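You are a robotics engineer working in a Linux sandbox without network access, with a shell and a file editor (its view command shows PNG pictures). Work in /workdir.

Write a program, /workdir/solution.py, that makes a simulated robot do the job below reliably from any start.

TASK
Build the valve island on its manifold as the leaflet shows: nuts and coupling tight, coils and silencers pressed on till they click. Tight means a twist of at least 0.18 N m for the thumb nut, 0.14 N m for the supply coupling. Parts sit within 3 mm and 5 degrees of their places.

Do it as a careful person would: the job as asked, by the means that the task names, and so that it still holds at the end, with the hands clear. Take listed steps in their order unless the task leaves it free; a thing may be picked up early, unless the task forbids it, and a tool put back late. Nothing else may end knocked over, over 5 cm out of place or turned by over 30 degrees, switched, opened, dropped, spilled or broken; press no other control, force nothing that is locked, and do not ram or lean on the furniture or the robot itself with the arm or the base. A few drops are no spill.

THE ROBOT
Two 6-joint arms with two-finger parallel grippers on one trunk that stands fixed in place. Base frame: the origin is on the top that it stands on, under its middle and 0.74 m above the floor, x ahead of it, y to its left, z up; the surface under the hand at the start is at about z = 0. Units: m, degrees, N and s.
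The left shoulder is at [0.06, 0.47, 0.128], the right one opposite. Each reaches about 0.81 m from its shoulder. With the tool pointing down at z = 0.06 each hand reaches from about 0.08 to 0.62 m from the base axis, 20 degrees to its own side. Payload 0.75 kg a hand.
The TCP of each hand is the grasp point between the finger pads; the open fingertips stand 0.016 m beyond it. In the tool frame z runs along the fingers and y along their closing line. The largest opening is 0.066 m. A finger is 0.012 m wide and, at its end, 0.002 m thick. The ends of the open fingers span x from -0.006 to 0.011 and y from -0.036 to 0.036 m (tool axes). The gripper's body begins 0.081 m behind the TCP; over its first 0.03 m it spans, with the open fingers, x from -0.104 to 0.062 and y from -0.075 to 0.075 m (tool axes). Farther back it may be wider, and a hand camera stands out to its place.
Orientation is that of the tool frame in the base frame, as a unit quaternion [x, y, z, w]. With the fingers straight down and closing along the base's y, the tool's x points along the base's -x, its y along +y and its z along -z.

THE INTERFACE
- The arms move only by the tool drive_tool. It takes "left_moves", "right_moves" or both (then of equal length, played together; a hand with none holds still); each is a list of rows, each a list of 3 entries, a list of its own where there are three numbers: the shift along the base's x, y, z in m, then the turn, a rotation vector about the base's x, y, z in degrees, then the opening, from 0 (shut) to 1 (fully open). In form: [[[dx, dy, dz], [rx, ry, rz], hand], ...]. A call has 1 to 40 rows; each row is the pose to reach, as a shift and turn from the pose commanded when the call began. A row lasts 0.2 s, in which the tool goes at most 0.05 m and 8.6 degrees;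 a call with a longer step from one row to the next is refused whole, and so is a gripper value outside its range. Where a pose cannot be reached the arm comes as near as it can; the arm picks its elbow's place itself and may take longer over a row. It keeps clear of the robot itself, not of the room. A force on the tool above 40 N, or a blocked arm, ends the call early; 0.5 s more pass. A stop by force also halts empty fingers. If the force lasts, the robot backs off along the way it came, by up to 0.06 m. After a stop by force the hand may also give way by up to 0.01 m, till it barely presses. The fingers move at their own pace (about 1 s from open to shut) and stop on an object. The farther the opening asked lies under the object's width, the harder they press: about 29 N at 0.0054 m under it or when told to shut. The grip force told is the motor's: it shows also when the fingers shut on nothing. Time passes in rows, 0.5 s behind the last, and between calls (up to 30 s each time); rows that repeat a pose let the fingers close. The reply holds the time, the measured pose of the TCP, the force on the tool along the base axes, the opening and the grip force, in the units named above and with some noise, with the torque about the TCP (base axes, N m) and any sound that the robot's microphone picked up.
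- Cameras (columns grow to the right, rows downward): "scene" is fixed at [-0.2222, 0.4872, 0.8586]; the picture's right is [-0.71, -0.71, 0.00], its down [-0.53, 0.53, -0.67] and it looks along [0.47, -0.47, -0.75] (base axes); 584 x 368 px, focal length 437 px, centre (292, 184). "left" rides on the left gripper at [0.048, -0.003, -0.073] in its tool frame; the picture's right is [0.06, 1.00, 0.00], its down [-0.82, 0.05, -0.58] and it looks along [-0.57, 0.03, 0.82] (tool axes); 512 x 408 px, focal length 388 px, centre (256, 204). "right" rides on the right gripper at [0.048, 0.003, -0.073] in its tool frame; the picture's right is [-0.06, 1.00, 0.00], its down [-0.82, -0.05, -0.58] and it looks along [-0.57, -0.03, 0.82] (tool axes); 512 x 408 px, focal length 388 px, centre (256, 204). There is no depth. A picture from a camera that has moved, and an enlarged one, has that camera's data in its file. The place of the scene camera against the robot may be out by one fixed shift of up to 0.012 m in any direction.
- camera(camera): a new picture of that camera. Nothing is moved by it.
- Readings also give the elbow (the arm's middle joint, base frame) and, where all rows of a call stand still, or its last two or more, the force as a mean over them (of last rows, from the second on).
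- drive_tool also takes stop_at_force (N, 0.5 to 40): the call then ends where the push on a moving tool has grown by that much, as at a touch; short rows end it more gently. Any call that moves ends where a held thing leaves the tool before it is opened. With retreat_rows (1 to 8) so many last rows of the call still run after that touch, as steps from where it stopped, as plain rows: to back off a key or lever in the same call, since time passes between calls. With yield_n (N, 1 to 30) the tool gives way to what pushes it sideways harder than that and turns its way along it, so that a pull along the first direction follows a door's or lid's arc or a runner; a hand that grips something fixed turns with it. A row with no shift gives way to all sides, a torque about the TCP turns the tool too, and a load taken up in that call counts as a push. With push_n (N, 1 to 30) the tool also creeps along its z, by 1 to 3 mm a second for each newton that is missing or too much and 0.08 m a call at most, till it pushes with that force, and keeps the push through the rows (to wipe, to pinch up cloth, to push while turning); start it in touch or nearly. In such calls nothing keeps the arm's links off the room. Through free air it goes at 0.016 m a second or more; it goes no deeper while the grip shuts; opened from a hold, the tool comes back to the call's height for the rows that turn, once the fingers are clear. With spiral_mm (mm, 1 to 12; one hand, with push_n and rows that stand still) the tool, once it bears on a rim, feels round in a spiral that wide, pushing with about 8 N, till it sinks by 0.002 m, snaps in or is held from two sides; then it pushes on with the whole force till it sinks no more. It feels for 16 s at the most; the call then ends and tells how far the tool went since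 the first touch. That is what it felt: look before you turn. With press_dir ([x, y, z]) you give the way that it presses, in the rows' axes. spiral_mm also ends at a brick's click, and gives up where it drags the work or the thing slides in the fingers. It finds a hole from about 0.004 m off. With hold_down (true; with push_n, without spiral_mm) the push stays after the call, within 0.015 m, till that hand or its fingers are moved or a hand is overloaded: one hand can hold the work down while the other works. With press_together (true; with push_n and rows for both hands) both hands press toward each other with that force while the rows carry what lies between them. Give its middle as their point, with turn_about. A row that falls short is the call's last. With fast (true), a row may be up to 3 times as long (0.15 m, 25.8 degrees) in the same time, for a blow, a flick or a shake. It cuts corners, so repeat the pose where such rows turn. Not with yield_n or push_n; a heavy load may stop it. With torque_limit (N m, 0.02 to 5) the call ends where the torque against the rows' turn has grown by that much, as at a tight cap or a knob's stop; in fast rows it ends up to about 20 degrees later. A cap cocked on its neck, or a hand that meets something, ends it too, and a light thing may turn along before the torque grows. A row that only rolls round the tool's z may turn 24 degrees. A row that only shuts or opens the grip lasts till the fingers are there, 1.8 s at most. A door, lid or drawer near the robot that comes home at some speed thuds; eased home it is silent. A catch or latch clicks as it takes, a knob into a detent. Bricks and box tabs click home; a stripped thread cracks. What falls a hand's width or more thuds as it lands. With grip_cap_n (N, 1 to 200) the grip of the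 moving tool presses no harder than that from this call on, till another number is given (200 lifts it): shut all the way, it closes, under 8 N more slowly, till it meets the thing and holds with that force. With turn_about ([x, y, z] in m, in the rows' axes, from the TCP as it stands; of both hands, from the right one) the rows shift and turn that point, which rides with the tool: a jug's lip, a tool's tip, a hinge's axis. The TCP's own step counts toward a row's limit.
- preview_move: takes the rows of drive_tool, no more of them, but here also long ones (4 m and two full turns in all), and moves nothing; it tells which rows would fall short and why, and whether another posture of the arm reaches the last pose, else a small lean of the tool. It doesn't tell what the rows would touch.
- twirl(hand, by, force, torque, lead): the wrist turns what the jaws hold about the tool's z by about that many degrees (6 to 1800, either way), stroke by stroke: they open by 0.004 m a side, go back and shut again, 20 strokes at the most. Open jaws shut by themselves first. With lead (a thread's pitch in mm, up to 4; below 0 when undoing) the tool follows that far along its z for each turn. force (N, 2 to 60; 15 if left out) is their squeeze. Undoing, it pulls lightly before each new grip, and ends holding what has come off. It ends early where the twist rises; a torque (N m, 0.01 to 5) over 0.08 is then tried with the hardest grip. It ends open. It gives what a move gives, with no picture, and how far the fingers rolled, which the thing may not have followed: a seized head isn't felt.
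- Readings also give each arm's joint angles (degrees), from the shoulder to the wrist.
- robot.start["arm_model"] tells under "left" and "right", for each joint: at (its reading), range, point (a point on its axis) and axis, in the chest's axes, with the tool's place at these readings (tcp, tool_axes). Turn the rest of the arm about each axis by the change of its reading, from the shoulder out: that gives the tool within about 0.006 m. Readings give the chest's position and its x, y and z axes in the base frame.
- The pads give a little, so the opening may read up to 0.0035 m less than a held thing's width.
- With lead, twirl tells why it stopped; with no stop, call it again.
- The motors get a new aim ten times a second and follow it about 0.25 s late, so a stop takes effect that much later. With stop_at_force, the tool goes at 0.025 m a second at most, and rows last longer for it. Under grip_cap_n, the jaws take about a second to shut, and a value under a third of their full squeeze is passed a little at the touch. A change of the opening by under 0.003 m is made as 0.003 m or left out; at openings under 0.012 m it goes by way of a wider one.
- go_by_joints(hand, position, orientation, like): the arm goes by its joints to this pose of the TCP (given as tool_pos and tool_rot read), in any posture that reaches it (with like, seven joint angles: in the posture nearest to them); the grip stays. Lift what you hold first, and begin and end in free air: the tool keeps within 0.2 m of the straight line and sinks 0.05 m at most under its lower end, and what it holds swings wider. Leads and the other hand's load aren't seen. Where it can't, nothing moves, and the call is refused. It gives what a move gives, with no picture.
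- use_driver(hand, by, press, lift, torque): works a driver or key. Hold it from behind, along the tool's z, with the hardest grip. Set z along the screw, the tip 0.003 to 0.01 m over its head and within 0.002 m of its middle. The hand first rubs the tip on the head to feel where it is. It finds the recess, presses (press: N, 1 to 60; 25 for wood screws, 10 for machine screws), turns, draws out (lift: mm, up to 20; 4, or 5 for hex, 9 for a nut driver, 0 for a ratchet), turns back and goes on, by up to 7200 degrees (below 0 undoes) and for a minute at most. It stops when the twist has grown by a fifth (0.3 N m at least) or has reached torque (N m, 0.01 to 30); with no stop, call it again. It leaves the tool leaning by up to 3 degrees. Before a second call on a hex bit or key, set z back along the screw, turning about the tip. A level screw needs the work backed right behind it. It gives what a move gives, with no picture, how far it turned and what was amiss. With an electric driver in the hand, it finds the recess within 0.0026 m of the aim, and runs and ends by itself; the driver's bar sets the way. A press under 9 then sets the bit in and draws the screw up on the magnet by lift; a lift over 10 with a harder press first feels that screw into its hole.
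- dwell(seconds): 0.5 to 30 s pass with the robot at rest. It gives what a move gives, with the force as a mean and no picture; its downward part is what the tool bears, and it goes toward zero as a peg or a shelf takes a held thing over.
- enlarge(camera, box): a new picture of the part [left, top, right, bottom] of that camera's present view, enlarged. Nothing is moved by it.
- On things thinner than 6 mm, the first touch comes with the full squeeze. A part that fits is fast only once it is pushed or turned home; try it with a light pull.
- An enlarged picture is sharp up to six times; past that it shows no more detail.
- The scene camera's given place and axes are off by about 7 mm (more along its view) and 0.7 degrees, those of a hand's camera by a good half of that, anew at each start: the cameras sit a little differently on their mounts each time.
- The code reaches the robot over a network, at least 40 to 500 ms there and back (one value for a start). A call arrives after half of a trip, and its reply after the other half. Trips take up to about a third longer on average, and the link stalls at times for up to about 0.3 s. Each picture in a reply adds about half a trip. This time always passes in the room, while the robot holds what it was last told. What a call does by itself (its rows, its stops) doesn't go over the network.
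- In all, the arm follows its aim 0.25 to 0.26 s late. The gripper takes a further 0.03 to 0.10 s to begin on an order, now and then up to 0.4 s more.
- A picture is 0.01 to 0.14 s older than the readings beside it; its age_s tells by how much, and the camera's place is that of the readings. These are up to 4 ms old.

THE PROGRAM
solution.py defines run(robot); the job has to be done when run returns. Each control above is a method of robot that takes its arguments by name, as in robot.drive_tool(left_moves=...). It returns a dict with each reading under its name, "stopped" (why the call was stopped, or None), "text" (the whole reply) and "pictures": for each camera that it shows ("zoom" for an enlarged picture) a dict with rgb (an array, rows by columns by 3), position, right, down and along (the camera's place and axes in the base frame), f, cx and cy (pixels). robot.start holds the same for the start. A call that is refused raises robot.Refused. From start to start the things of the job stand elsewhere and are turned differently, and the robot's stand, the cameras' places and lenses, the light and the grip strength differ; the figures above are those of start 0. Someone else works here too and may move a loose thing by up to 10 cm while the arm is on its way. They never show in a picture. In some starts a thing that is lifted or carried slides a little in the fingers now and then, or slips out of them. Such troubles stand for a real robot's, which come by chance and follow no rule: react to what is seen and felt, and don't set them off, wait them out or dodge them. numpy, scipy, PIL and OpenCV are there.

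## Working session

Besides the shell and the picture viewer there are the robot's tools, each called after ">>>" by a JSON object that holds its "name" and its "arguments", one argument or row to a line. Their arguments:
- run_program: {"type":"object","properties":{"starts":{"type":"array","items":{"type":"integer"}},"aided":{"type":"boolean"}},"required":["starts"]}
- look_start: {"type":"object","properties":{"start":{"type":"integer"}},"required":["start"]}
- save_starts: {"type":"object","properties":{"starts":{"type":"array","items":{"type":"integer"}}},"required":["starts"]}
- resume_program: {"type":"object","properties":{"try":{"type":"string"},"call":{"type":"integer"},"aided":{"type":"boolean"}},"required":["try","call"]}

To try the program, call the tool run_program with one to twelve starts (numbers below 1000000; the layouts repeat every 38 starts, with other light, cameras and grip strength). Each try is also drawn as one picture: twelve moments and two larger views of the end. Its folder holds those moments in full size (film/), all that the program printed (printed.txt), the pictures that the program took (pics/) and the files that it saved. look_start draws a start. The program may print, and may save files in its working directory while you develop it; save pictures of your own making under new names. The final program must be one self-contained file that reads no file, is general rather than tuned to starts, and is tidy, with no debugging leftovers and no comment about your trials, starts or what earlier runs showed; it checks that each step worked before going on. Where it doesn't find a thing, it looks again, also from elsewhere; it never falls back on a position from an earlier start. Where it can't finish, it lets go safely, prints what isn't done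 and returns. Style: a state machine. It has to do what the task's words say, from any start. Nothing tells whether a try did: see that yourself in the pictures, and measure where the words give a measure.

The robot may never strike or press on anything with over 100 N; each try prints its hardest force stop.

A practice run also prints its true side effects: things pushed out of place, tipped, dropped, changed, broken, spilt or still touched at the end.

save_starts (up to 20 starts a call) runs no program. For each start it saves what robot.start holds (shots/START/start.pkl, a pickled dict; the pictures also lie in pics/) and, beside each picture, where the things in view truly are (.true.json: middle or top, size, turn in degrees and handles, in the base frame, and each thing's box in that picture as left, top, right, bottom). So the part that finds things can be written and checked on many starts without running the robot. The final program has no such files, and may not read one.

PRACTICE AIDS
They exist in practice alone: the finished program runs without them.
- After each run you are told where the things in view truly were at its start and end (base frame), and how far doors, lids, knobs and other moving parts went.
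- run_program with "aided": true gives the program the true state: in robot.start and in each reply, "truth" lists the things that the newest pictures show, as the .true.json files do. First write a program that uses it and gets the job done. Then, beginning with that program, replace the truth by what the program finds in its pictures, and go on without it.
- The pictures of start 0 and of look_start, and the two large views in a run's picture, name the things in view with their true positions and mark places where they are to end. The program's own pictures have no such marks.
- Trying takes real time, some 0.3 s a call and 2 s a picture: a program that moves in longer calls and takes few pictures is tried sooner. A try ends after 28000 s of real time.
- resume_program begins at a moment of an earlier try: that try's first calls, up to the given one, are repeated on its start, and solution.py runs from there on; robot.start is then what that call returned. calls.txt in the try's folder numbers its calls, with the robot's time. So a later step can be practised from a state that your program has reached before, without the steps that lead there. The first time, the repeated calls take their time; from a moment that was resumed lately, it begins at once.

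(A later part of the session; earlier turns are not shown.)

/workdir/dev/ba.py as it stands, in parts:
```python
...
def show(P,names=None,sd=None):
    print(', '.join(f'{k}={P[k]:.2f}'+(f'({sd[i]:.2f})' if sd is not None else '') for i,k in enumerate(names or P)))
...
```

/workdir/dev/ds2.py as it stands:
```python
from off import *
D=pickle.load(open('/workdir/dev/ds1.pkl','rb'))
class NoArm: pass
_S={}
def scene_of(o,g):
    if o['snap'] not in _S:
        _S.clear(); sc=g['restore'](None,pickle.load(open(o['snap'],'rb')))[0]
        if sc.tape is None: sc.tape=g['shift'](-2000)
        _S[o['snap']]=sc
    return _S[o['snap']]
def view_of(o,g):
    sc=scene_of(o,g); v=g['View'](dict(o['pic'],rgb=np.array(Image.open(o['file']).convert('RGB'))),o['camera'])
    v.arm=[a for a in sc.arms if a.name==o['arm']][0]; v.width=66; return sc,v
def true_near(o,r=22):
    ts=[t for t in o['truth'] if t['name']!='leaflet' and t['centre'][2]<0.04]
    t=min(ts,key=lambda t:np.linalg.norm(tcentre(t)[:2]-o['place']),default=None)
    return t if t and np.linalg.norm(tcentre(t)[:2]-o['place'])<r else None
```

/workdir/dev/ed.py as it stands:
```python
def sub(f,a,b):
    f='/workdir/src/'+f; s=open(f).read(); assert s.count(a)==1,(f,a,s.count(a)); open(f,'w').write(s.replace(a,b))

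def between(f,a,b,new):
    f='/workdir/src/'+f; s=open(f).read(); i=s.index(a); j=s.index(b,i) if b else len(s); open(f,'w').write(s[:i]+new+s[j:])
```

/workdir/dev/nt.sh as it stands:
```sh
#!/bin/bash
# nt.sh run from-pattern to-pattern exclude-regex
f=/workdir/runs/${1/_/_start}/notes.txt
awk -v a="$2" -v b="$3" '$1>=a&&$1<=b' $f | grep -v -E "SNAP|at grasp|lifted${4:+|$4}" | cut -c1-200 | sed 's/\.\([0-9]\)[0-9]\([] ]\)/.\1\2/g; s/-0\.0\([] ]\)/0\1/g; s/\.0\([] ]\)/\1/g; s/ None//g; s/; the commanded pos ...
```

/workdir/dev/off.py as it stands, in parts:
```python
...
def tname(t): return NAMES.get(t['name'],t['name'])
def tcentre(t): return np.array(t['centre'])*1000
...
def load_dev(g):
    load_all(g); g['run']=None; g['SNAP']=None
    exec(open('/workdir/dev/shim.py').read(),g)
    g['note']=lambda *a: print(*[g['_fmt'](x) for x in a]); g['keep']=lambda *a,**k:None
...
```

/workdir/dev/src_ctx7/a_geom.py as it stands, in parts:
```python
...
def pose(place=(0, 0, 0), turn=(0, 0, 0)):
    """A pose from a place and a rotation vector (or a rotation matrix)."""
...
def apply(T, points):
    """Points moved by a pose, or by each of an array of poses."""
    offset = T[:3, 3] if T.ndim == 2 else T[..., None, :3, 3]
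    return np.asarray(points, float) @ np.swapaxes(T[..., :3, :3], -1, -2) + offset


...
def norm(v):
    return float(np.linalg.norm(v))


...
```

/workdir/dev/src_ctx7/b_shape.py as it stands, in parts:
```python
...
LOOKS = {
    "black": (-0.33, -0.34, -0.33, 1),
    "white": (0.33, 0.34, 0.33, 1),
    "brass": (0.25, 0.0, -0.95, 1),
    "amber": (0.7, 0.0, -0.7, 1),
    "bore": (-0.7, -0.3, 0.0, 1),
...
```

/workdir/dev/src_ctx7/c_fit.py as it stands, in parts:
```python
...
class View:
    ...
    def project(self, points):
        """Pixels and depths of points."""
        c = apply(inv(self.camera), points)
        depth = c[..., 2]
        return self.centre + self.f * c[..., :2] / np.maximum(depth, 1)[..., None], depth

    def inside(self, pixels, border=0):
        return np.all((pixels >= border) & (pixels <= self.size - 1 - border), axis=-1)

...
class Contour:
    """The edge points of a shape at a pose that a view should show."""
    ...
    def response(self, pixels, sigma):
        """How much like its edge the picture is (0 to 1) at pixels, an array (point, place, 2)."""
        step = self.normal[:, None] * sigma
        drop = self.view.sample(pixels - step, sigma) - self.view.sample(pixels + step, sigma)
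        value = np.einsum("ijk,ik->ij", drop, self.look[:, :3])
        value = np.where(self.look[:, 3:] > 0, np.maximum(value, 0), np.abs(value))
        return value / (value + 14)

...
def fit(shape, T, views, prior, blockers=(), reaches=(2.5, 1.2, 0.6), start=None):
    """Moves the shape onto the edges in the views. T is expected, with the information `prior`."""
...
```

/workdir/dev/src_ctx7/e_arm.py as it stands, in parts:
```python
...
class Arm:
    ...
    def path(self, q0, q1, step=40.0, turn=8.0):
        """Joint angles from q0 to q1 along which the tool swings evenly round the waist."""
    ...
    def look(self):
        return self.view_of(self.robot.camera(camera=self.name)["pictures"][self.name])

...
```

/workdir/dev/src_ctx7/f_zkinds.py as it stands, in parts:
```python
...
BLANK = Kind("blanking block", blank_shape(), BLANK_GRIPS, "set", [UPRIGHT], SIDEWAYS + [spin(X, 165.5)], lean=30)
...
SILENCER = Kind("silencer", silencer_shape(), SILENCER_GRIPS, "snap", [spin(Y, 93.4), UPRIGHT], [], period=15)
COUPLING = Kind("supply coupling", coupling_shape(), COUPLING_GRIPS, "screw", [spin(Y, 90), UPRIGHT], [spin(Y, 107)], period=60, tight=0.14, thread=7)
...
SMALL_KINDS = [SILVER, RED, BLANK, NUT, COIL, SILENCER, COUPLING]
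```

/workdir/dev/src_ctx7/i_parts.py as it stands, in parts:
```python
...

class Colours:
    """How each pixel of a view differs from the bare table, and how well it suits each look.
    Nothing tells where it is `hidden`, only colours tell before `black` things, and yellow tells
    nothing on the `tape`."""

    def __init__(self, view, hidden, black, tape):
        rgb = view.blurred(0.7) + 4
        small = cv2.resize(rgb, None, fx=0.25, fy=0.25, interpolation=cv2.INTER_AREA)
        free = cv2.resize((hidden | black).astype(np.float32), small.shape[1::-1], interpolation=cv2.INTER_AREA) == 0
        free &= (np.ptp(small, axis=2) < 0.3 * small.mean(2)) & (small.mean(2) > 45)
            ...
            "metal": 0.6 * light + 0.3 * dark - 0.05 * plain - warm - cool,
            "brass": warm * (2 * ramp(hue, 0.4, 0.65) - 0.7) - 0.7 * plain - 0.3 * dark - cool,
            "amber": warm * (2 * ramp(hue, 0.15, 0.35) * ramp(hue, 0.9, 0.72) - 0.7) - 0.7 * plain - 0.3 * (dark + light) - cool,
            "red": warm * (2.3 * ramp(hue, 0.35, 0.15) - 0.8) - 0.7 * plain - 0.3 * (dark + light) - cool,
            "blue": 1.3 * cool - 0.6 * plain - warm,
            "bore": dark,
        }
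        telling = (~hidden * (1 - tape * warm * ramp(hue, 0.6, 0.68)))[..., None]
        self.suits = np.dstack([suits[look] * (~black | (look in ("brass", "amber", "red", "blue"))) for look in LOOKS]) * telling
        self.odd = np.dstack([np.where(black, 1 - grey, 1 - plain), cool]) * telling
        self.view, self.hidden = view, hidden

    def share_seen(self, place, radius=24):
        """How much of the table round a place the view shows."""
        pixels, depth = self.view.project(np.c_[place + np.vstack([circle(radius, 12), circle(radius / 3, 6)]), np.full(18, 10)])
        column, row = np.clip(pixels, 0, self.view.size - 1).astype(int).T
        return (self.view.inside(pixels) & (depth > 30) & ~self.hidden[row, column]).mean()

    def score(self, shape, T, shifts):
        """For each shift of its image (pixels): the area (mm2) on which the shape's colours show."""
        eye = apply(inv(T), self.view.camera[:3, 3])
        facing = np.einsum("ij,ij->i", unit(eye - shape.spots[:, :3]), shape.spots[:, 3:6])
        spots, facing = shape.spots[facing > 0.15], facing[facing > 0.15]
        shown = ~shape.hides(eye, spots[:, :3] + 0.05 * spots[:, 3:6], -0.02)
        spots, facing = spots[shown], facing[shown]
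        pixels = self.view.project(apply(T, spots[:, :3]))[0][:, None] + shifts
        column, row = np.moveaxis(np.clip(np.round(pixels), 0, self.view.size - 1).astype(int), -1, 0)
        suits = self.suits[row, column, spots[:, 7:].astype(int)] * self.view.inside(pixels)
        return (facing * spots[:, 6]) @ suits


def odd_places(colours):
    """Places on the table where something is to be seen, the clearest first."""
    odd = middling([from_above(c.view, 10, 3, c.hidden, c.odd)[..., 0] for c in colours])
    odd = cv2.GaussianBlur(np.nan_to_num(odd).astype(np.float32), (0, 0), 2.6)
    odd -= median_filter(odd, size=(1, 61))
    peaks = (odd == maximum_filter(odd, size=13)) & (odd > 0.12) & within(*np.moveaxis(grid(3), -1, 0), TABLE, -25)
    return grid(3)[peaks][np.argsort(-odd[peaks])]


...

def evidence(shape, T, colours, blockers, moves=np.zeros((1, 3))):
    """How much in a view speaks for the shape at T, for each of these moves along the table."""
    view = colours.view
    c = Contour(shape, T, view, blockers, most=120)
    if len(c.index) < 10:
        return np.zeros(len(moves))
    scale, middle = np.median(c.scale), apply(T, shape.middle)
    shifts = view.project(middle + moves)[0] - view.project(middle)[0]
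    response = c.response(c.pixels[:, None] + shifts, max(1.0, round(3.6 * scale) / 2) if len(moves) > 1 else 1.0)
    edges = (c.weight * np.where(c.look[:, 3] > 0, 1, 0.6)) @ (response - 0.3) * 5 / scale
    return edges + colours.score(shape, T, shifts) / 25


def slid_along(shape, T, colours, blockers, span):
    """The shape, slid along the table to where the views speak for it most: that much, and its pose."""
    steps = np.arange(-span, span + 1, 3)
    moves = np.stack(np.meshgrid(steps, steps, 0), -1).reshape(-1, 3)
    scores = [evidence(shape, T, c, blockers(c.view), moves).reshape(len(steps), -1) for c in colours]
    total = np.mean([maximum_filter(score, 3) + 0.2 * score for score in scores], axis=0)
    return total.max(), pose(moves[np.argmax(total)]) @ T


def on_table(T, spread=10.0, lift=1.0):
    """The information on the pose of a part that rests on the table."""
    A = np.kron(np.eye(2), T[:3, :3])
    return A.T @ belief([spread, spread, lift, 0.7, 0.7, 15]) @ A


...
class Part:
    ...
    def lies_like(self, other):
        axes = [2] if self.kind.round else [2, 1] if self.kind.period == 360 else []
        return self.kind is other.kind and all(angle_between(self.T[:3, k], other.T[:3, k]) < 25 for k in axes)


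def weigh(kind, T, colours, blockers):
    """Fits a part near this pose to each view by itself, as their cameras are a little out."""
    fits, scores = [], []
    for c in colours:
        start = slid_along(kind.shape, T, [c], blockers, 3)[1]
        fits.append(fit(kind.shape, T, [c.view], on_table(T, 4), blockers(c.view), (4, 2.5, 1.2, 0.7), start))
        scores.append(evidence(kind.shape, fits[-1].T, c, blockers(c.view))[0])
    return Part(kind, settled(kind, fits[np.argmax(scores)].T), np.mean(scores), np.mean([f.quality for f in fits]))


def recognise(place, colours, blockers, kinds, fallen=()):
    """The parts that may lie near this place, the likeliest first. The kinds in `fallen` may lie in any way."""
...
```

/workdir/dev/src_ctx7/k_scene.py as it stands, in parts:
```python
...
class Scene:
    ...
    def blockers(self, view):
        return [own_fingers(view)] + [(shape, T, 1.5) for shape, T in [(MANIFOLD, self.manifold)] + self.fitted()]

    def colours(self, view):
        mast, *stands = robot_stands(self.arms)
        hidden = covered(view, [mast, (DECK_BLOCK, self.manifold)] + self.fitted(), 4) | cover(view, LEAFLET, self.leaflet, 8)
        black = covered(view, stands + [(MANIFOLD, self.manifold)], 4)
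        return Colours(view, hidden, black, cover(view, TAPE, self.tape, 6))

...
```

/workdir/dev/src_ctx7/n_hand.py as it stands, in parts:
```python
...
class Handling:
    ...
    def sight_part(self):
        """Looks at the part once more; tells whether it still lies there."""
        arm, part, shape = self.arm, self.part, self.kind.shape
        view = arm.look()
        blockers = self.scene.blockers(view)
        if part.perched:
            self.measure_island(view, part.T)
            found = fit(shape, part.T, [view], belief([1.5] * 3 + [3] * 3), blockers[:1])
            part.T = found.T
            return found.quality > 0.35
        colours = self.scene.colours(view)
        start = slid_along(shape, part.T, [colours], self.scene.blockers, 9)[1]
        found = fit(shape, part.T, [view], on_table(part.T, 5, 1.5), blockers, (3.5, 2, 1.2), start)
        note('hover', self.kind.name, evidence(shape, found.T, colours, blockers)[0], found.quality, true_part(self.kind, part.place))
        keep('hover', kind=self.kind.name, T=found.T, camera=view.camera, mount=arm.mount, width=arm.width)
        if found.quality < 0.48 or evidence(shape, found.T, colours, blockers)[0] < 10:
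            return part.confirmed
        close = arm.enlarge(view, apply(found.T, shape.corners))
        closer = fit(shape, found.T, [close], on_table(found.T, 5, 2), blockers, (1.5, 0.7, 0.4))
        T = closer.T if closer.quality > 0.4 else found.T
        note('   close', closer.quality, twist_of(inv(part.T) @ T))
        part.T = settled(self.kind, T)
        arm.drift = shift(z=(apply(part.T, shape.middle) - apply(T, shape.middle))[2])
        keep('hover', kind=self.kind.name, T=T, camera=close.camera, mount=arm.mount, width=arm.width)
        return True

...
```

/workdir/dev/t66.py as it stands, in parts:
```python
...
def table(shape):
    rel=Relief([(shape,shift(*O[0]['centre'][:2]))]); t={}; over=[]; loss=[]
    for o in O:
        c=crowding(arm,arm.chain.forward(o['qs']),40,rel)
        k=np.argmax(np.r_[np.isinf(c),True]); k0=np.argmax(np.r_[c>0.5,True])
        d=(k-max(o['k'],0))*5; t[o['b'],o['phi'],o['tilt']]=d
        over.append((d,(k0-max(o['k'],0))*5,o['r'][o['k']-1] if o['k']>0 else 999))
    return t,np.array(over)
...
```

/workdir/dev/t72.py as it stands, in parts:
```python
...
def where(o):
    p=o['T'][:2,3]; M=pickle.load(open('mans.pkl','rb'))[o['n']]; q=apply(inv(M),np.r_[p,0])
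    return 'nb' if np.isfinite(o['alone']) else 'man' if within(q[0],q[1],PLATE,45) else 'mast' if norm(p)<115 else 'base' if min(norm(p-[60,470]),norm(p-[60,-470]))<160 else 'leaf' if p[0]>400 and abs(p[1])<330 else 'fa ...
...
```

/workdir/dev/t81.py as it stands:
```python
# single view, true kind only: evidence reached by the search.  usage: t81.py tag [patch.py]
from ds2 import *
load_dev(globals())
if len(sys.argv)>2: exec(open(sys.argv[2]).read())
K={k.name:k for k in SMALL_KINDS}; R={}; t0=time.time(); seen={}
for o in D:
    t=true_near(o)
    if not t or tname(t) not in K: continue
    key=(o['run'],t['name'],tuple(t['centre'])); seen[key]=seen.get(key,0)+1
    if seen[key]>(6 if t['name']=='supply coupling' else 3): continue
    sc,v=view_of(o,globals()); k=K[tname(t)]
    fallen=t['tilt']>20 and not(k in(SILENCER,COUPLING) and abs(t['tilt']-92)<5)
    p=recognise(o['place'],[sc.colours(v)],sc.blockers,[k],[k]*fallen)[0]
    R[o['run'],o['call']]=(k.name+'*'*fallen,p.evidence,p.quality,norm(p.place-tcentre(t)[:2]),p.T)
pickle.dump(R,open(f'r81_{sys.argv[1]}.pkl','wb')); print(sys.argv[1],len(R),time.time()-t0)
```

View /workdir/dev/a.png

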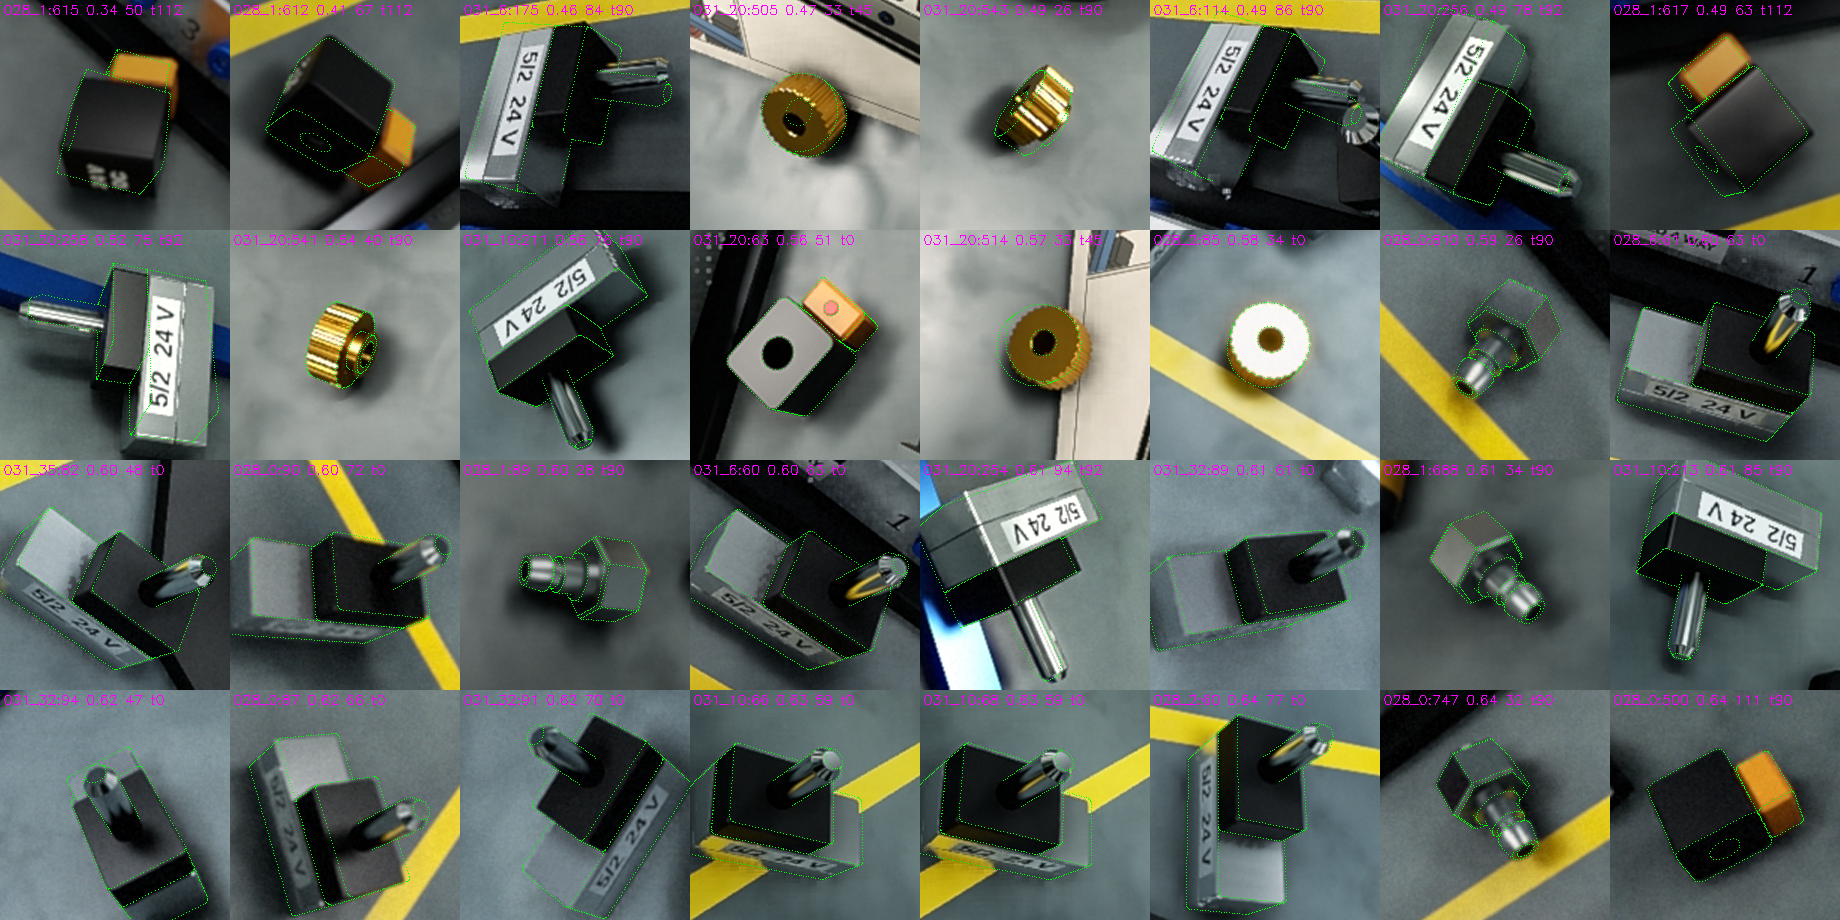

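```bash
cd /workdir/dev; cat ed.py; cat > /tmp/e1.py <<'E'
import sys; sys.path.insert(0,'/workdir/dev')
from ed import *
sub('i_parts','''class Colours:
''','''def sharp_edges(view):
    """For each pixel and each of eight directions: whether a sharp edge runs near it (0 to 255).
    Shadows and the table's sheen are soft and do not show."""
    rgb = view.rgb.astype(np.float32) * view.gain
    fine = cv2.GaussianBlur(rgb, (0, 0), 0.9) - cv2.GaussianBlur(rgb, (0, 0), 2.7)
    slope = (cv2.Sobel(fine, -1, 1, 0) + 1j * cv2.Sobel(fine, -1, 0, 1)) / 4
    slope = np.take_along_axis(slope, np.abs(slope).argmax(2)[..., None], 2)[..., 0]
    strength = 255 * np.abs(slope) ** 2 / (np.abs(slope) ** 2 + 50)
    near = max(1, round(1.6 * view.f * abs(view.camera[2, 2]) / view.camera[2, 3]))
    disc = cv2.getStructuringElement(cv2.MORPH_ELLIPSE, (2 * near + 1,) * 2)
    layers = ((strength * np.cos(np.angle(slope) - k * np.pi / 8) ** 4).astype(np.uint8) for k in range(8))
    return np.dstack([cv2.GaussianBlur(cv2.dilate(layer, disc), (0, 0), near / 2) for layer in layers])


class Colours:
''')
sub('i_parts','''        self.suits = np.dstack([suits[look] * (~black | (look in ("brass", "amber", "red", "blue"))) for look in LOOKS]) * telling
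        self.odd = np.dstack([np.where(black, 1 - grey, 1 - plain), cool]) * telling
        self.view, self.hidden = view, hidden
''','''        suits = np.dstack([suits[look] * (~black | (look in ("brass", "amber", "red", "blue"))) for look in LOOKS])
        self.suits = (suits * telling).astype(np.float16)
        self.odd = (np.dstack([np.where(black, 1 - grey, 1 - plain), cool]) * telling).astype(np.float32)
        self.view, self.hidden, self.edges = view, hidden, sharp_edges(view)

    def at(self, image, pixels, layers):
        """For an array of pixels (point, place, 2): the image's values, each point's in its own layer."""
        column, row = np.moveaxis(np.clip(np.round(pixels), 0, self.view.size - 1).astype(int), -1, 0)
        return image[row, column, layers.astype(int)[:, None]] * self.view.inside(pixels)
''')
between('i_parts','''        column, row = np.moveaxis(np.clip(np.round(pixels), 0, self.view.size - 1).astype(int), -1, 0)
        suits = self.suits''','''def odd_places''','''        return (facing * spots[:, 6]) @ self.at(self.suits, pixels, spots[:, 7])


''')
between('i_parts','def evidence(','def slid_along','''def evidence(shape, T, colours, blockers):
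    """How much in a view speaks for the shape at exactly this pose."""
    c = Contour(shape, T, colours.view, blockers, most=120)
    if len(c.index) < 10:
        return 0.0
    edges = (c.weight * np.where(c.look[:, 3] > 0, 1, 0.6)) @ (c.response(c.pixels[:, None], 1.0) - 0.3)
    return (edges * 5 / np.median(c.scale) + colours.score(shape, T, np.zeros((1, 2))) / 25)[0]


def rough_evidence(shape, T, colours, blockers, moves):
    """How much in a view speaks for the shape near T, for each of these moves along the table."""
    view, middle = colours.view, apply(T, shape.middle)
    c = Contour(shape, T, view, blockers, most=120)
    if len(c.index) < 10:
        return np.zeros(len(moves))
    shifts = view.project(middle + moves)[0] - view.project(middle)[0]
    directions = np.round(np.arctan2(c.normal[:, 1], c.normal[:, 0]) * 8 / np.pi) % 8
    edges = c.weight @ (colours.at(colours.edges, c.pixels[:, None] + shifts, directions) / 255 - 0.3)
    return edges * 5 / np.median(c.scale) + colours.score(shape, T, shifts) / 25


''')
sub('i_parts','scores = [evidence(shape, T, c,','scores = [rough_evidence(shape, T, c,')
sub('i_parts','blockers(c.view))[0])','blockers(c.view)))')
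sub('n_hand',"evidence(shape, found.T, colours, blockers)[0], found","evidence(shape, found.T, colours, blockers), found")
sub('n_hand',"evidence(shape, found.T, colours, blockers)[0] <","evidence(shape, found.T, colours, blockers) <")
E
python3 /tmp/e1.py; sed -n '/def score/,/def guess_bar/p' ../src/i_parts.py;  (OMP_NUM_THREADS=1 python3 t81.py b >/tmp/o1 2>&1 &) ; ./nt.sh 031_6 440 830 "guess|STATE" | head -120
```

```text
def sub(f,a,b):
    f='/workdir/src/'+f; s=open(f).read(); assert s.count(a)==1,(f,a,s.count(a)); open(f,'w').write(s.replace(a,b))

def between(f,a,b,new):
    f='/workdir/src/'+f; s=open(f).read(); i=s.index(a); j=s.index(b,i) if b else len(s); open(f,'w').write(s[:i]+new+s[j:])
    def score(self, shape, T, shifts):
        """For each shift of its image (pixels): the area (mm2) on which the shape's colours show."""
        eye = apply(inv(T), self.view.camera[:3, 3])
        facing = np.einsum("ij,ij->i", unit(eye - shape.spots[:, :3]), shape.spots[:, 3:6])
        spots, facing = shape.spots[facing > 0.15], facing[facing > 0.15]
        shown = ~shape.hides(eye, spots[:, :3] + 0.05 * spots[:, 3:6], -0.02)
        spots, facing = spots[shown], facing[shown]
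        pixels = self.view.project(apply(T, spots[:, :3]))[0][:, None] + shifts
        column, row = np.moveaxis(np.clip(np.round(pixels), 0, self.view.size - 1).astype(int), -1, 0)
        suits = self.suits[row, column, spots[:, 7:].astype(int)] * self.view.inside(pixels)
        return (facing * spots[:, 6]) @ suits


def odd_places(colours):
    """Places on the table where something is to be seen, the clearest first."""
    odd = middling([from_above(c.view, 10, 3, c.hidden, c.odd)[..., 0] for c in colours])
    odd = cv2.GaussianBlur(np.nan_to_num(odd).astype(np.float32), (0, 0), 2.6)
    odd -= median_filter(odd, size=(1, 61))
    peaks = (odd == maximum_filter(odd, size=13)) & (odd > 0.12) & within(*np.moveaxis(grid(3), -1, 0), TABLE, -25)
    return grid(3)[peaks][np.argsort(-odd[peaks])]


def guess_bar(colours):
440 reached 0.7
441 between 0.7 [0.5 0 -0.1 0.3 -0.7 0] [-0.4 0.8 -0.1]
442 gripped 53.9 54 28.8 [-0.2 0.7 -0.1 -0.1 -0.4 -0.2]
446 LET FALL blanking block [304.4 274.7 154.4]
446 TROUBLE let fall
453 MOVE blanking block on station 3 right 124 8.9 True [602 -238.7] [450 -370 0]
456 hover blanking block 22.1 0.2 TRUE silenc d231 z9 yaw-2 tilt94
460 reached 0.5
461 between 0 [-0.4 -0.9 0 0.3 0 -1.6] [-1.9 -1 -0.3]
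463 gripped 0 54 22.6 [0.6 -0.3 -0.2 0 0.3 0]
471 identify [604.2 -238.8] blanking block 29.7 0.2 -3.5 25.8 up [0 0 1] TRUE silenc d215 z9 yaw-2 tilt94
473 identify [604.2 -238.8] blanking block 36.3 0.3 -4.3 34.1 up [1 0 0] TRUE silenc d235 z9 yaw-2 tilt94
475 identify [604.2 -238.8] blanking block 42 0.3 -0.1 39.4 up [1 0 0] TRUE silenc d233 z9 yaw-2 tilt94
475 MOVE blanking block on station 3 right 140 108.5 True [605.9 -235.5] [92.9 -97.5 12]
477 hover blanking block 43.8 0.5 TRUE silenc d233 z9 yaw-2 tilt94
478    close 0.4 [3.4 1.7 7.1 -0.2 0.3 0]
482 reached 1.4
483 between 0.3 [0.5 1.7 2.6 0 0.2 0] [0.2 0.7 -1.6]
484 gripped 0 54 20.5 [0.2 0.7 -1.7 -0.4 0.1 0]
492 identify [592.3 -224.8] blanking block 39.5 0.2 3.4 39.3 up [0 0 1] TRUE silenc d220 z9 yaw-2 tilt94
494 identify [592.3 -224.8] blanking block 42.3 0.2 1.4 39.6 up [0 0 1] TRUE silenc d222 z9 yaw-2 tilt94
496 identify [592.3 -224.8] blanking block 33.5 0.3 -4.9 31.4 up [1 0 0] TRUE silenc d229 z9 yaw-2 tilt94
496 MOVE blanking block on station 3 right 140 108.3 True [602.7 -231.3] [92.9 -97.5 12]
498 hover blanking block 43 0.4 TRUE silenc d229 z9 yaw-2 tilt94
501 reached 1.1
502 between 0.1 [-2.1 1.8 -1.6 0.6 -1.1 0.4] [-1.4 -0.3 1.1]
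503 gripped 0 54 20.7 [-1.4 -0.3 1.1 0.3 0 0]
511 identify [590.3 -225.5] blanking block 42.8 0.2 0.9 39.4 up [0 0 1] TRUE silenc d223 z9 yaw-2 tilt94
513 identify [590.3 -225.5] blanking block 41.4 0.2 1.2 38.5 up [0 0 1] TRUE silenc d223 z9 yaw-2 tilt94
515 identify [590.3 -225.5] blanking block 35.9 0.3 -5.5 31.8 up [1 0 0] TRUE silenc d228 z9 yaw-2 tilt94
515 MOVE blanking block on station 3 right 140 108.2 True [601.4 -231.3] [92.9 -97.5 12]
517 hover blanking block 40.2 0.4 TRUE silenc d228 z9 yaw-2 tilt94
518    close 0.4 [3.7 4.7 2.8 0.3 0.2 0.5]
521 reached 1.4
522 between 0.3 [-1.1 0.3 2.5 0 -0.6 0] [-0.2 0.1 1.3]
523 gripped 0 54 20.3 [-0.2 0.1 1.3 0 0.2 0]
531 identify [605.8 -237.9] blanking block 27.1 0.2 -2.8 23.9 up [0 0 1] TRUE silenc d222 z9 yaw-2 tilt94
533 identify [605.8 -237.9] blanking block 33.9 0.3 -3.9 29.6 up [1 0 0] TRUE silenc d235 z9 yaw-2 tilt94
535 identify [605.8 -237.9] blanking block 39.8 0.3 -0.1 36.1 up [1 0 0] TRUE silenc d235 z9 yaw-2 tilt94
535 MOVE blanking block on station 3 right 140 108.7 True [607.7 -235.7] [92.9 -97.5 12]
537 hover blanking block 45.1 0.5 TRUE silenc d235 z9 yaw-2 tilt94
538    close 0.4 [-0.4 -1.1 9.4 -0.3 0.2 0]
541 reached 0.9
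542 between 0.3 [-0.1 0.4 2.7 0.1 -0.1 0] [-1.9 -1 -1.1]
544 gripped 0 54 20.8 [-0.2 0.3 0.2 -0.5 0.5 0.1]
552 identify [591.7 -225] blanking block 41 0.2 2.7 36.4 up [0 0 1] TRUE silenc d224 z9 yaw-2 tilt94
554 identify [591.7 -225] blanking block 41.1 0.2 1.8 39.1 up [0 0 1] TRUE silenc d221 z9 yaw-2 tilt94
556 identify [591.7 -225] blanking block 35.4 0.3 -5.9 32 up [1 0 0] TRUE silenc d228 z9 yaw-2 tilt94
556 MOVE blanking block on station 3 right 140 108.2 True [601.6 -231.4] [92.9 -97.5 12]
558 hover blanking block 41.2 0.5 TRUE silenc d228 z9 yaw-2 tilt94
559    close 0.4 [3 4.4 2.8 -0.3 0.2 -0.5]
562 reached 0.2
563 between 0.3 [-0.4 1.3 2.9 0.2 -0.1 -0.1] [-0.9 0 -0.3]
564 gripped 0 54 22.7 [-0.9 0 -0.3 -0.1 0.2 -0.1]
572 identify [602.8 -238.8] blanking block 27.2 0.2 -5.7 21.7 up [0 0 1] TRUE silenc d217 z9 yaw-2 tilt94
574 identify [602.8 -238.8] blanking block 34.5 0.3 -6.6 31.4 up [1 0 0] TRUE silenc d234 z9 yaw-2 tilt94
576 identify [602.8 -238.8] blanking block 38.9 0.3 -2.4 37.3 up [1 0 0] TRUE silenc d234 z9 yaw-2 tilt94
576 MOVE blanking block on station 3 right 140 108.5 True [606.7 -235.6] [92.9 -97.5 12]
578 hover blanking block 47.1 0.4 TRUE silenc d234 z9 yaw-2 tilt94
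579    close 0.4 [-1.5 -0.2 9.4 -0.1 0.2 -0.1]
583 reached 1
584 between 0.3 [-1.3 0.6 2.9 0 -0.5 0] [-1.5 -0.6 -1.2]
586 gripped 0 54 22.2 [-0.2 0 -1 -0.1 -0.2 0.2]
594 identify [601.6 -239] blanking block 24.1 0.2 -1.7 20.4 up [0 0 1] TRUE silenc d222 z9 yaw-2 tilt94
596 identify [601.6 -239] blanking block 34.4 0.3 -6.9 31.1 up [1 0 0] TRUE silenc d234 z9 yaw-2 tilt94
598 identify [601.6 -239] blanking block 40.3 0.3 -1.9 37.8 up [1 0 0] TRUE silenc d235 z9 yaw-2 tilt94
598 MOVE blanking block on station 3 right 140 108.6 True [606.9 -235.9] [92.9 -97.5 12]
600 hover blanking block 48 0.4 TRUE silenc d235 z9 yaw-2 tilt94
601    close 0.4 [-4.3 -2.3 10.6 -0.1 -0.2 0]
605 reached 5
606 MOVE blanking block on station 3 right 175 108.4 True [602.8 -225.8] [72.5 -102.9 12]
609 hover blanking block 3.7 0.2 TRUE silenc d228 z9 yaw-2 tilt94
611 reached 1.2
612 between 0.2 [-0.3 2.1 -1.3 1 -1.1 -1.1] [-0.6 0.6 -1.6]
613 gripped 0 54 22.7 [-0.6 0.6 -1.7 0.1 -0.1 -0.1]
621 identify [597.7 -237.8] blanking block 54.3 0.3 5.5 48.7 up [1 0 0] TRUE silenc d230 z9 yaw-2 tilt94
623 identify [597.7 -237.8] blanking block 37.3 0.2 -0.9 36 up [0 0 1] TRUE silenc d227 z9 yaw-2 tilt94
625 identify [597.7 -237.8] blanking block 32.9 0.3 -6.4 30.2 up [0 0 1] TRUE silenc d217 z9 yaw-2 tilt94
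625 MOVE blanking block on station 3 right 124 7.9 True [585.8 -241.5] [450 -370 0]
627 hover blanking block 23.2 0.2 TRUE silenc d217 z9 yaw-2 tilt94
629 reached 1
630 between 0 [0 1.2 -0.6 0.6 0.2 0.3] [-0.4 0.6 0]
631 gripped 0 54 23 [-0.4 0.6 0 0 0 0.1]
639 identify [578.5 -228] blanking block 31.2 0.3 5.4 20 up [0 0 1] TRUE silenc d212 z9 yaw-2 tilt94
641 identify [578.5 -228] blanking block 36.3 0.3 -6.8 35.2 up [1 0 0] TRUE silenc d227 z9 yaw-2 tilt94
643 identify [578.5 -228] blanking block 40.8 0.3 -6.2 39 up [1 0 0] TRUE silenc d227 z9 yaw-2 tilt94
643 MOVE blanking block on station 3 right 140 108 True [599.2 -234.8] [92.9 -97.5 12]
645 hover blanking block 42.1 0.4 TRUE silenc d227 z9 yaw-2 tilt94
646    close 0.4 [2.1 6.3 5.7 -0.2 0.1 -0.2]
650 reached 3
651 between 0.1 [-0.4 1.3 0 -0.4 -0.2 0] [1 1 -3.2]
652 gripped 0 54 22.4 [1 1 -3.2 -0.1 0 -0.1]
660 identify [601.8 -238.7] blanking block 25.1 0.2 -4 24 up [0 0 1] TRUE silenc d220 z9 yaw-2 tilt94
662 identify [601.8 -238.7] blanking block 35.1 0.3 -6.6 30.8 up [1 0 0] TRUE silenc d235 z9 yaw-2 tilt94
664 identify [601.8 -238.7] blanking block 38.5 0.3 -2.8 35.8 up [1 0 0] TRUE silenc d235 z9 yaw-2 tilt94
664 MOVE blanking block on station 3 right 140 108.7 True [607.5 -235.8] [92.9 -97.5 12]
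666 hover blanking block 44.2 0.5 TRUE silenc d235 z9 yaw-2 tilt94
667    close 0.4 [3.7 0.1 7.4 -0.4 0.1 0]
671 reached 3.2
672 between 0.1 [-0.5 1.9 0.2 2.7 -0.2 0] [0.4 1.5 -3.3]
674 gripped 0 54 22.8 [1.1 -0.2 -0.5 0.1 0.4 0.6]
682 identify [590 -225.4] blanking block 42.1 0.2 0.7 38.2 up [0 0 1] TRUE silenc d222 z9 yaw-2 tilt94
684 identify [590 -225.4] blanking block 41.5 0.2 1.7 36.7 up [0 0 1] TRUE silenc d222 z9 yaw-2 tilt94
686 identify [590 -225.4] blanking block 35.1 0.3 -7.1 32 up [1 0 0] TRUE silenc d228 z9 yaw-2 tilt94
686 MOVE blanking block on station 3 right 140 108.2 True [601.5 -231.7] [92.9 -97.5 12]
688 hover blanking block 46.1 0.5 TRUE silenc d228 z9 yaw-2 tilt94
689    close 0.4 [-5.8 2.1 6.1 0.1 -0.2 0.2]
693 reached 3.8
694 MOVE blanking block on station 3 right 175 108.5 True [602.6 -225.3] [72.5 -102.9 12]
697 hover blanking block 1.3 0.1 TRUE silenc d227 z9 yaw-2 tilt94
701 reached 1.2
702 between 0.2 [-0.7 0.6 -0.1 -3.5 -1.6 0.1] [-0.2 0.1 -1.5]
703 gripped 0 54 21.6 [-0.2 0.1 -1.5 0 0.3 -0.1]
711 identify [598.7 -237.3] blanking block 56.5 0.3 5.7 49.7 up [1 0 0] TRUE silenc d229 z9 yaw-2 tilt94
713 identify [598.7 -237.3] blanking block 36.4 0.3 -6.7 34.7 up [1 0 0] TRUE silenc d229 z9 yaw-2 tilt94
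715 identify [598.7 -237.3] blanking block 34.1 0.3 -6.5 30.9 up [0 0 1] TRUE silenc d225 z9 yaw-2 tilt94
715 MOVE blanking block on station 3 right 124 8.4 True [594.8 -240.1] [450 -370 0]
717 hover blanking block 30.4 0.3 TRUE silenc d225 z9 yaw-2 tilt94
720 reached 1.4
721 between 0 [0.4 2.4 -1.5 1 0.2 -1.8] [-2.5 -0.3 -1.5]Traceback (most recent call last):
  File "/tmp/e1.py", line 3, in <module>
    sub('i_parts','''class Colours:
    ~~~^^^^^^^^^^^^^^^^^^^^^^^^^^^^
    ''','''def sharp_edges(view):
    ^^^^^^^^^^^^^^^^^^^^^^^^^^^^^
    ...<13 lines>...
    class Colours:
    ^^^^^^^^^^^^^^
    ''')
    ^^^^
  File "/workdir/dev/ed.py", line 2, in sub
    f='/workdir/src/'+f; s=open(f).read(); assert s.count(a)==1,(f,a,s.count(a)); open(f,'w').write(s.replace(a,b))
                           ~~~~^^^
FileNotFoundError: [Errno 2] No such file or directory: '/workdir/src/i_parts'
```

```bash
cd /workdir/dev; pkill -f t81.py; sed -i "s#f='/workdir/src/'+f;#f='/workdir/src/'+f.replace('.py','')+'.py';#" ed.py; python3 /tmp/e1.py; cat > t82.py <<'E'
# identify sequences, all kinds. usage: t82.py half
from ds2 import *
load_dev(globals())
K={k.name:k for k in SMALL_KINDS}; seqs=[]; seen={}
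for o in D:
    if o['kind']=='clamp bar': continue
    if o['n']==1 or not seqs or o['n'] is None and (seqs[-1][-1]['run']!=o['run'] or norm(seqs[-1][-1]['place']-o['place'])>.1 or len(seqs[-1])==3): seqs.append([])
    seqs[-1].append(o)
def sharp_share(p,C,sc):
    out=[]
    for c in C:
        T=fit(p.kind.shape,p.T,[c.view],on_table(p.T,2),sc.blockers(c.view)).T
        k=Contour(p.kind.shape,T,c.view,sc.blockers(c.view),most=200)
        if len(k.index)<10: out.append(0); continue
        w=k.weight*~c.hidden[tuple(np.round(k.pixels).astype(int).T[::-1])]
        d=np.round(np.arctan2(k.normal[:,1],k.normal[:,0])*8/np.pi)%8
        out.append(float((w@c.at(c.edges,k.pixels[:,None],d))[0]/255/(w.sum()+5)))
    return out
R=[]
for j,s in enumerate(seqs):
    o=s[0]; key=(o['run'],tuple(np.round(o['place']/30))); seen[key]=seen.get(key,0)+1
    if seen[key]>2 or j%2!=int(sys.argv[1]): continue
    t=true_near(o,30); C=[]
    if t and tname(t) not in K: continue
    k=t and K[tname(t)]
    fallen=[BLANK] if not t else [k]*(t['tilt']>20 and not(k in(SILENCER,COUPLING) and abs(t['tilt']-92)<5))
    for o in s:
        sc,v=view_of(o,globals()); C.append(sc.colours(v))
        if not t and o is not s[-1] and o is not s[0]: continue
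        p,*others=recognise(o['place'],C,sc.blockers,SMALL_KINDS,fallen)
        ok=max((x.evidence for x in others if x.kind is not p.kind),default=0); op=max((x.evidence for x in others if x.kind is p.kind and not x.lies_like(p)),default=0)
        R.append(dict(run=o['run'],call=o['call'],n=len(C),true=t and tname(t),tilt=t and t['tilt'],d=t and norm(p.place-tcentre(t)[:2]),kind=p.kind.name,ev=p.evidence,q=p.quality,ok=ok,op=op,sharp=sharp_share(p,C,sc),T=p.T))
    pickle.dump(R,open(f'r82_{sys.argv[1]}.pkl','wb'))
E
export OMP_NUM_THREADS=1; (python3 t82.py 0 >/tmp/o0 2>&1 &); (python3 t82.py 1 > /tmp/o1 2>&1 &); ./nt.sh 031_35 325 600 "guess|STATE|between|close" | cut -c1-140| head -70
```

```text
326 gripped 24.2 26 32.9 [-0.5 0 2.4 0.7 1 31.7]
327 sector (-164 164)
330 LET FALL thumb nut [572.3 403.6 152.4]
330 TROUBLE let fall
338 MOVE thumb nut 1 left 6 0 False [369.6 438.9] [279.1 227.6 76]
340 hover thumb nut 79.5 0.8 TRUE thumb  d3 z8 yaw80 tilt0
343 reached 1.5
346 gripped 24.2 26 32.6 [0 0.1 -0.8 -0.2 0 -34]
347 sector (-164 164)
349 held 0.6 0.6 69.3 [1.3 -0.3 -1.2 -0.3 -0.2 0] 
349 island 0.6 130.8 [-0.2 -0.5 2.6 0 -0.1 0]
349 error [0.7 0.4 36.4 -0.2 -0.8 0]
351 held 0.7 0.7 80 [1.3 -0.2 -1.5 -0.1 0 0] 
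351 island 0.7 148.9 [0 0.1 -0.3 -0.1 0 0]
352 held 0.6 0.6 135.1 [0.9 -0.2 -1.1 0 0.2 0.2] 
352 error [0.5 -0.4 14.1 0.3 0.7 0.4]
352 aligned (0 0) [0.5 -0.4 14.1 0.3 0.7 0.4] 0
353 dipped [-0.5 0 6.9 0.2 2 0.5]
353    TRUE [277 228 91] 27 0
354 pushed [-0.6 -0.1 6.8 0.2 2 0.5]
354    TRUE [277 228 91] 27 0
355 stroke 163.8 [-1.6 0.1 5.9 -1.9 0.6] 6.8 0.04x 24.2
355    TRUE [277 228 90] -136 0
356 pulled 0.2 [-1.7 0.2 6.2 -1.9 0.7 -163.7] (0.8 0.7 -18.60)
356    TRUE [277 228 90] -136 0
361    regrip -0.82
362 stroke 299 [-3.4 -0.4 5.1 -2.5 0.8] 5.7 0.05x 24.3
362    TRUE [277 228 89] -75 0
366    regrip -0.83
367 stroke 299.5 [-3.3 -0.4 4.2 -2.4 0.8] 4.7 0.03x 24.3
367    TRUE [277 228 88] -14 0
371    regrip -0.91
372 stroke 300.5 [-2.6 -0.1 3.1 -2.2 0.6] 3.7 0.06x 24.2
372    TRUE [277 228 87] 45 0
376    regrip -0.73
377 stroke 299.8 [-3.6 -0.3 2.3 -2.6 0.7] 2.6 0.03x 24.3
377    TRUE [277 228 86] 105 0
381    regrip -0.58
382 stroke 299.7 [-3.2 -0.2 1.2 -2.4 0.9] 1.6 0.10x 24.3
382    TRUE [277 228 85] 165 0
386    regrip -0.55
387 stroke 300 [-3.4 -0.4 0.3 -2.6 0.8] 0.5 0.06x 24.3
387    TRUE [277 228 84] -135 0
391    regrip -0.72
392 stroke 52.3 [-0.6 2.7 -0.4 1.5 1.1] 0.4 0.06x 24.4
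392    TRUE [277 228 84] 173 0
395 released [-0.6 2.7 -0.6 1.4 1.1 83.9]
399 inspect thumb nut 1 0.6 0.8 [0.1 -0.1 0 1 0.5 7.3] (0.8 0.8 0.1 0.1 0.25)
399    TRUE [277 228 84] 173 0
436 identify [150.6 -217.3] supply coupling 42.9 0.7 21.2 8.9 up [-1 0 0] TRUE supply d6 z12 yaw-77 tilt90
438 identify [105.7 -62.5] coil 121.4 0.7 49.8 0 up [0 0 1] TRUE coil d6 z14 yaw164 tilt0
440 identify [416.1 -90.6] coil 101.6 0.7 33.1 0 up [0 0 1] TRUE coil d8 z14 yaw39 tilt0
442 identify [632.9 -116.9] blanking block 12.2 0.3 -2.1 7.4 up [1 0 0] TRUE coil d199 z14 yaw39 tilt0
444 identify [632.9 -116.9] blanking block 21.4 0.3 -3.3 19 up [1 0 0] TRUE coil d228 z14 yaw39 tilt0
446 identify [632.9 -116.9] blanking block 11.7 0.3 -4.5 7.4 up [1 0 0] TRUE coil d234 z14 yaw39 tilt0
448 identify [598.4 -123.4] blanking block 13.6 0.4 2.1 13.4 up [0 0.2 -0.9] TRUE coil d181 z14 yaw39 tilt0
450 identify [598.4 -123.4] blanking block 10.7 0.3 -2.8 4.5 up [-1 0 0] TRUE coil d200 z14 yaw39 tilt0
452 identify [601 -553.7] blanking block 35.2 0.4 7 24.5 up [0 0 1] TRUE coil d523 z14 yaw39 tilt0
454 identify [601 -553.7] supply coupling 6.9 0.3 0.5 -0.3 up [-1 0 0] TRUE coil d499 z14 yaw39 tilt0
456 identify [518.7 -597] blanking block 55.9 0.5 50.5 36.7 up [-1 0 0] TRUE coil d533 z14 yaw39 tilt0
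458 identify [518.7 -597] blanking block 29.2 0.4 8.3 21.1 up [-1 0 0] TRUE coil d533 z14 yaw39 tilt0
461 identify [518.7 -597] blanking block 3.9 0.3 0 -2 up [-1 0 0] TRUE coil d533 z14 yaw39 tilt0
463 identify [483.2 -552.5] supply coupling -5.7 0.2 -15.8 -7.9 up [-1 0 0] TRUE coil d460 z14 yaw39 tilt0
465 identify [214.7 -592.5] supply coupling -12.1 0.2 -16 -15.3 up [-1 0 0] TRUE coil d545 z14 yaw39 tilt0
467 identify [213.9 -562.5] blanking block -7.2 0.4 -7.2 -17.2 up [0 0.2 -0.9] TRUE coil d513 z14 yaw39 tilt0
469 identify [42.9 -11.7] supply coupling 8.6 0.3 -4.4 3.7 up [-1 0 0] TRUE coil d93 z14 yaw164 tilt0
471 identify [42.9 -11.7] supply coupling -8.2 0.2 -9.6 -9.2 up [-1 0 0] TRUE coil d90 z14 yaw164 tilt0
508 identify [104.2 -60.9] coil 122.5 0.8 61.2 0 up [0 0 1] TRUE coil d5 z14 yaw164 tilt0
510 identify [421.3 -88.3] coil 96 0.8 52.8 0 up [0 0 1] TRUE coil d6 z14 yaw39 tilt0
512 identify [597.4 -125.6] blanking block 27.9 0.3 2.8 21.6 up [1 0 0] TRUE coil d202 z14 yaw39 tilt0
```

```bash
cd /workdir/dev; ./nt.sh 031_35 330 338 "STATE"; ./nt.sh 031_35 399 435 "STATE" | cut -c1-100| head -40;  grep -c identify ../runs/031_start35/notes.txt; awk '$1>330 && /identify/ && /TRUE thumb/' ../runs/031_start35/notes.txt | grep -v "z84" | head; python3 hv.py 3 1.0 031_35:335,337,456,452,444,448
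```

```text
330 LET FALL thumb nut [572.3 403.6 152.4]
330 TROUBLE let fall
338 MOVE thumb nut 1 left 6 0 False [369.6 438.9] [279.1 227.6 76]
399 inspect thumb nut 1 0.6 0.8 [0.1 -0.1 0 1 0.5 7.3] (0.8 0.8 0.1 0.1 0.25)
399    TRUE [277 228 84] 173 0
434 guess [617 -132] blanking block 20.97
434 guess [644 -129] blanking block 33.39
434 guess [167 -207] supply coupling 35.23
434 guess [212 -591] supply coupling -1.88
434 guess [518 -603] blanking block 7.67
434 guess [65 -21] supply coupling 6.94
434 guess [416 -114] coil 47.11
434 guess [497 -546] supply coupling 4.92
434 guess [125 -60] coil 70.68
434 guess [593 -543] blanking block 18.29
434 guess [227 -546] supply coupling -3.60
147Traceback (most recent call last):
  File "/workdir/dev/hv.py", line 11, in <module>
    v=View(pic(e),cam[0] if cam else np.eye(4))
           ~~~^^^
  File "/workdir/dev/util.py", line 20, in pic
    p=list(e['r']['pictures'].values())[0]
      ~~~~~~~~~~~~~~~~~~~~~~~~~~~~~~~~~^^^
IndexError: list index out of range
```

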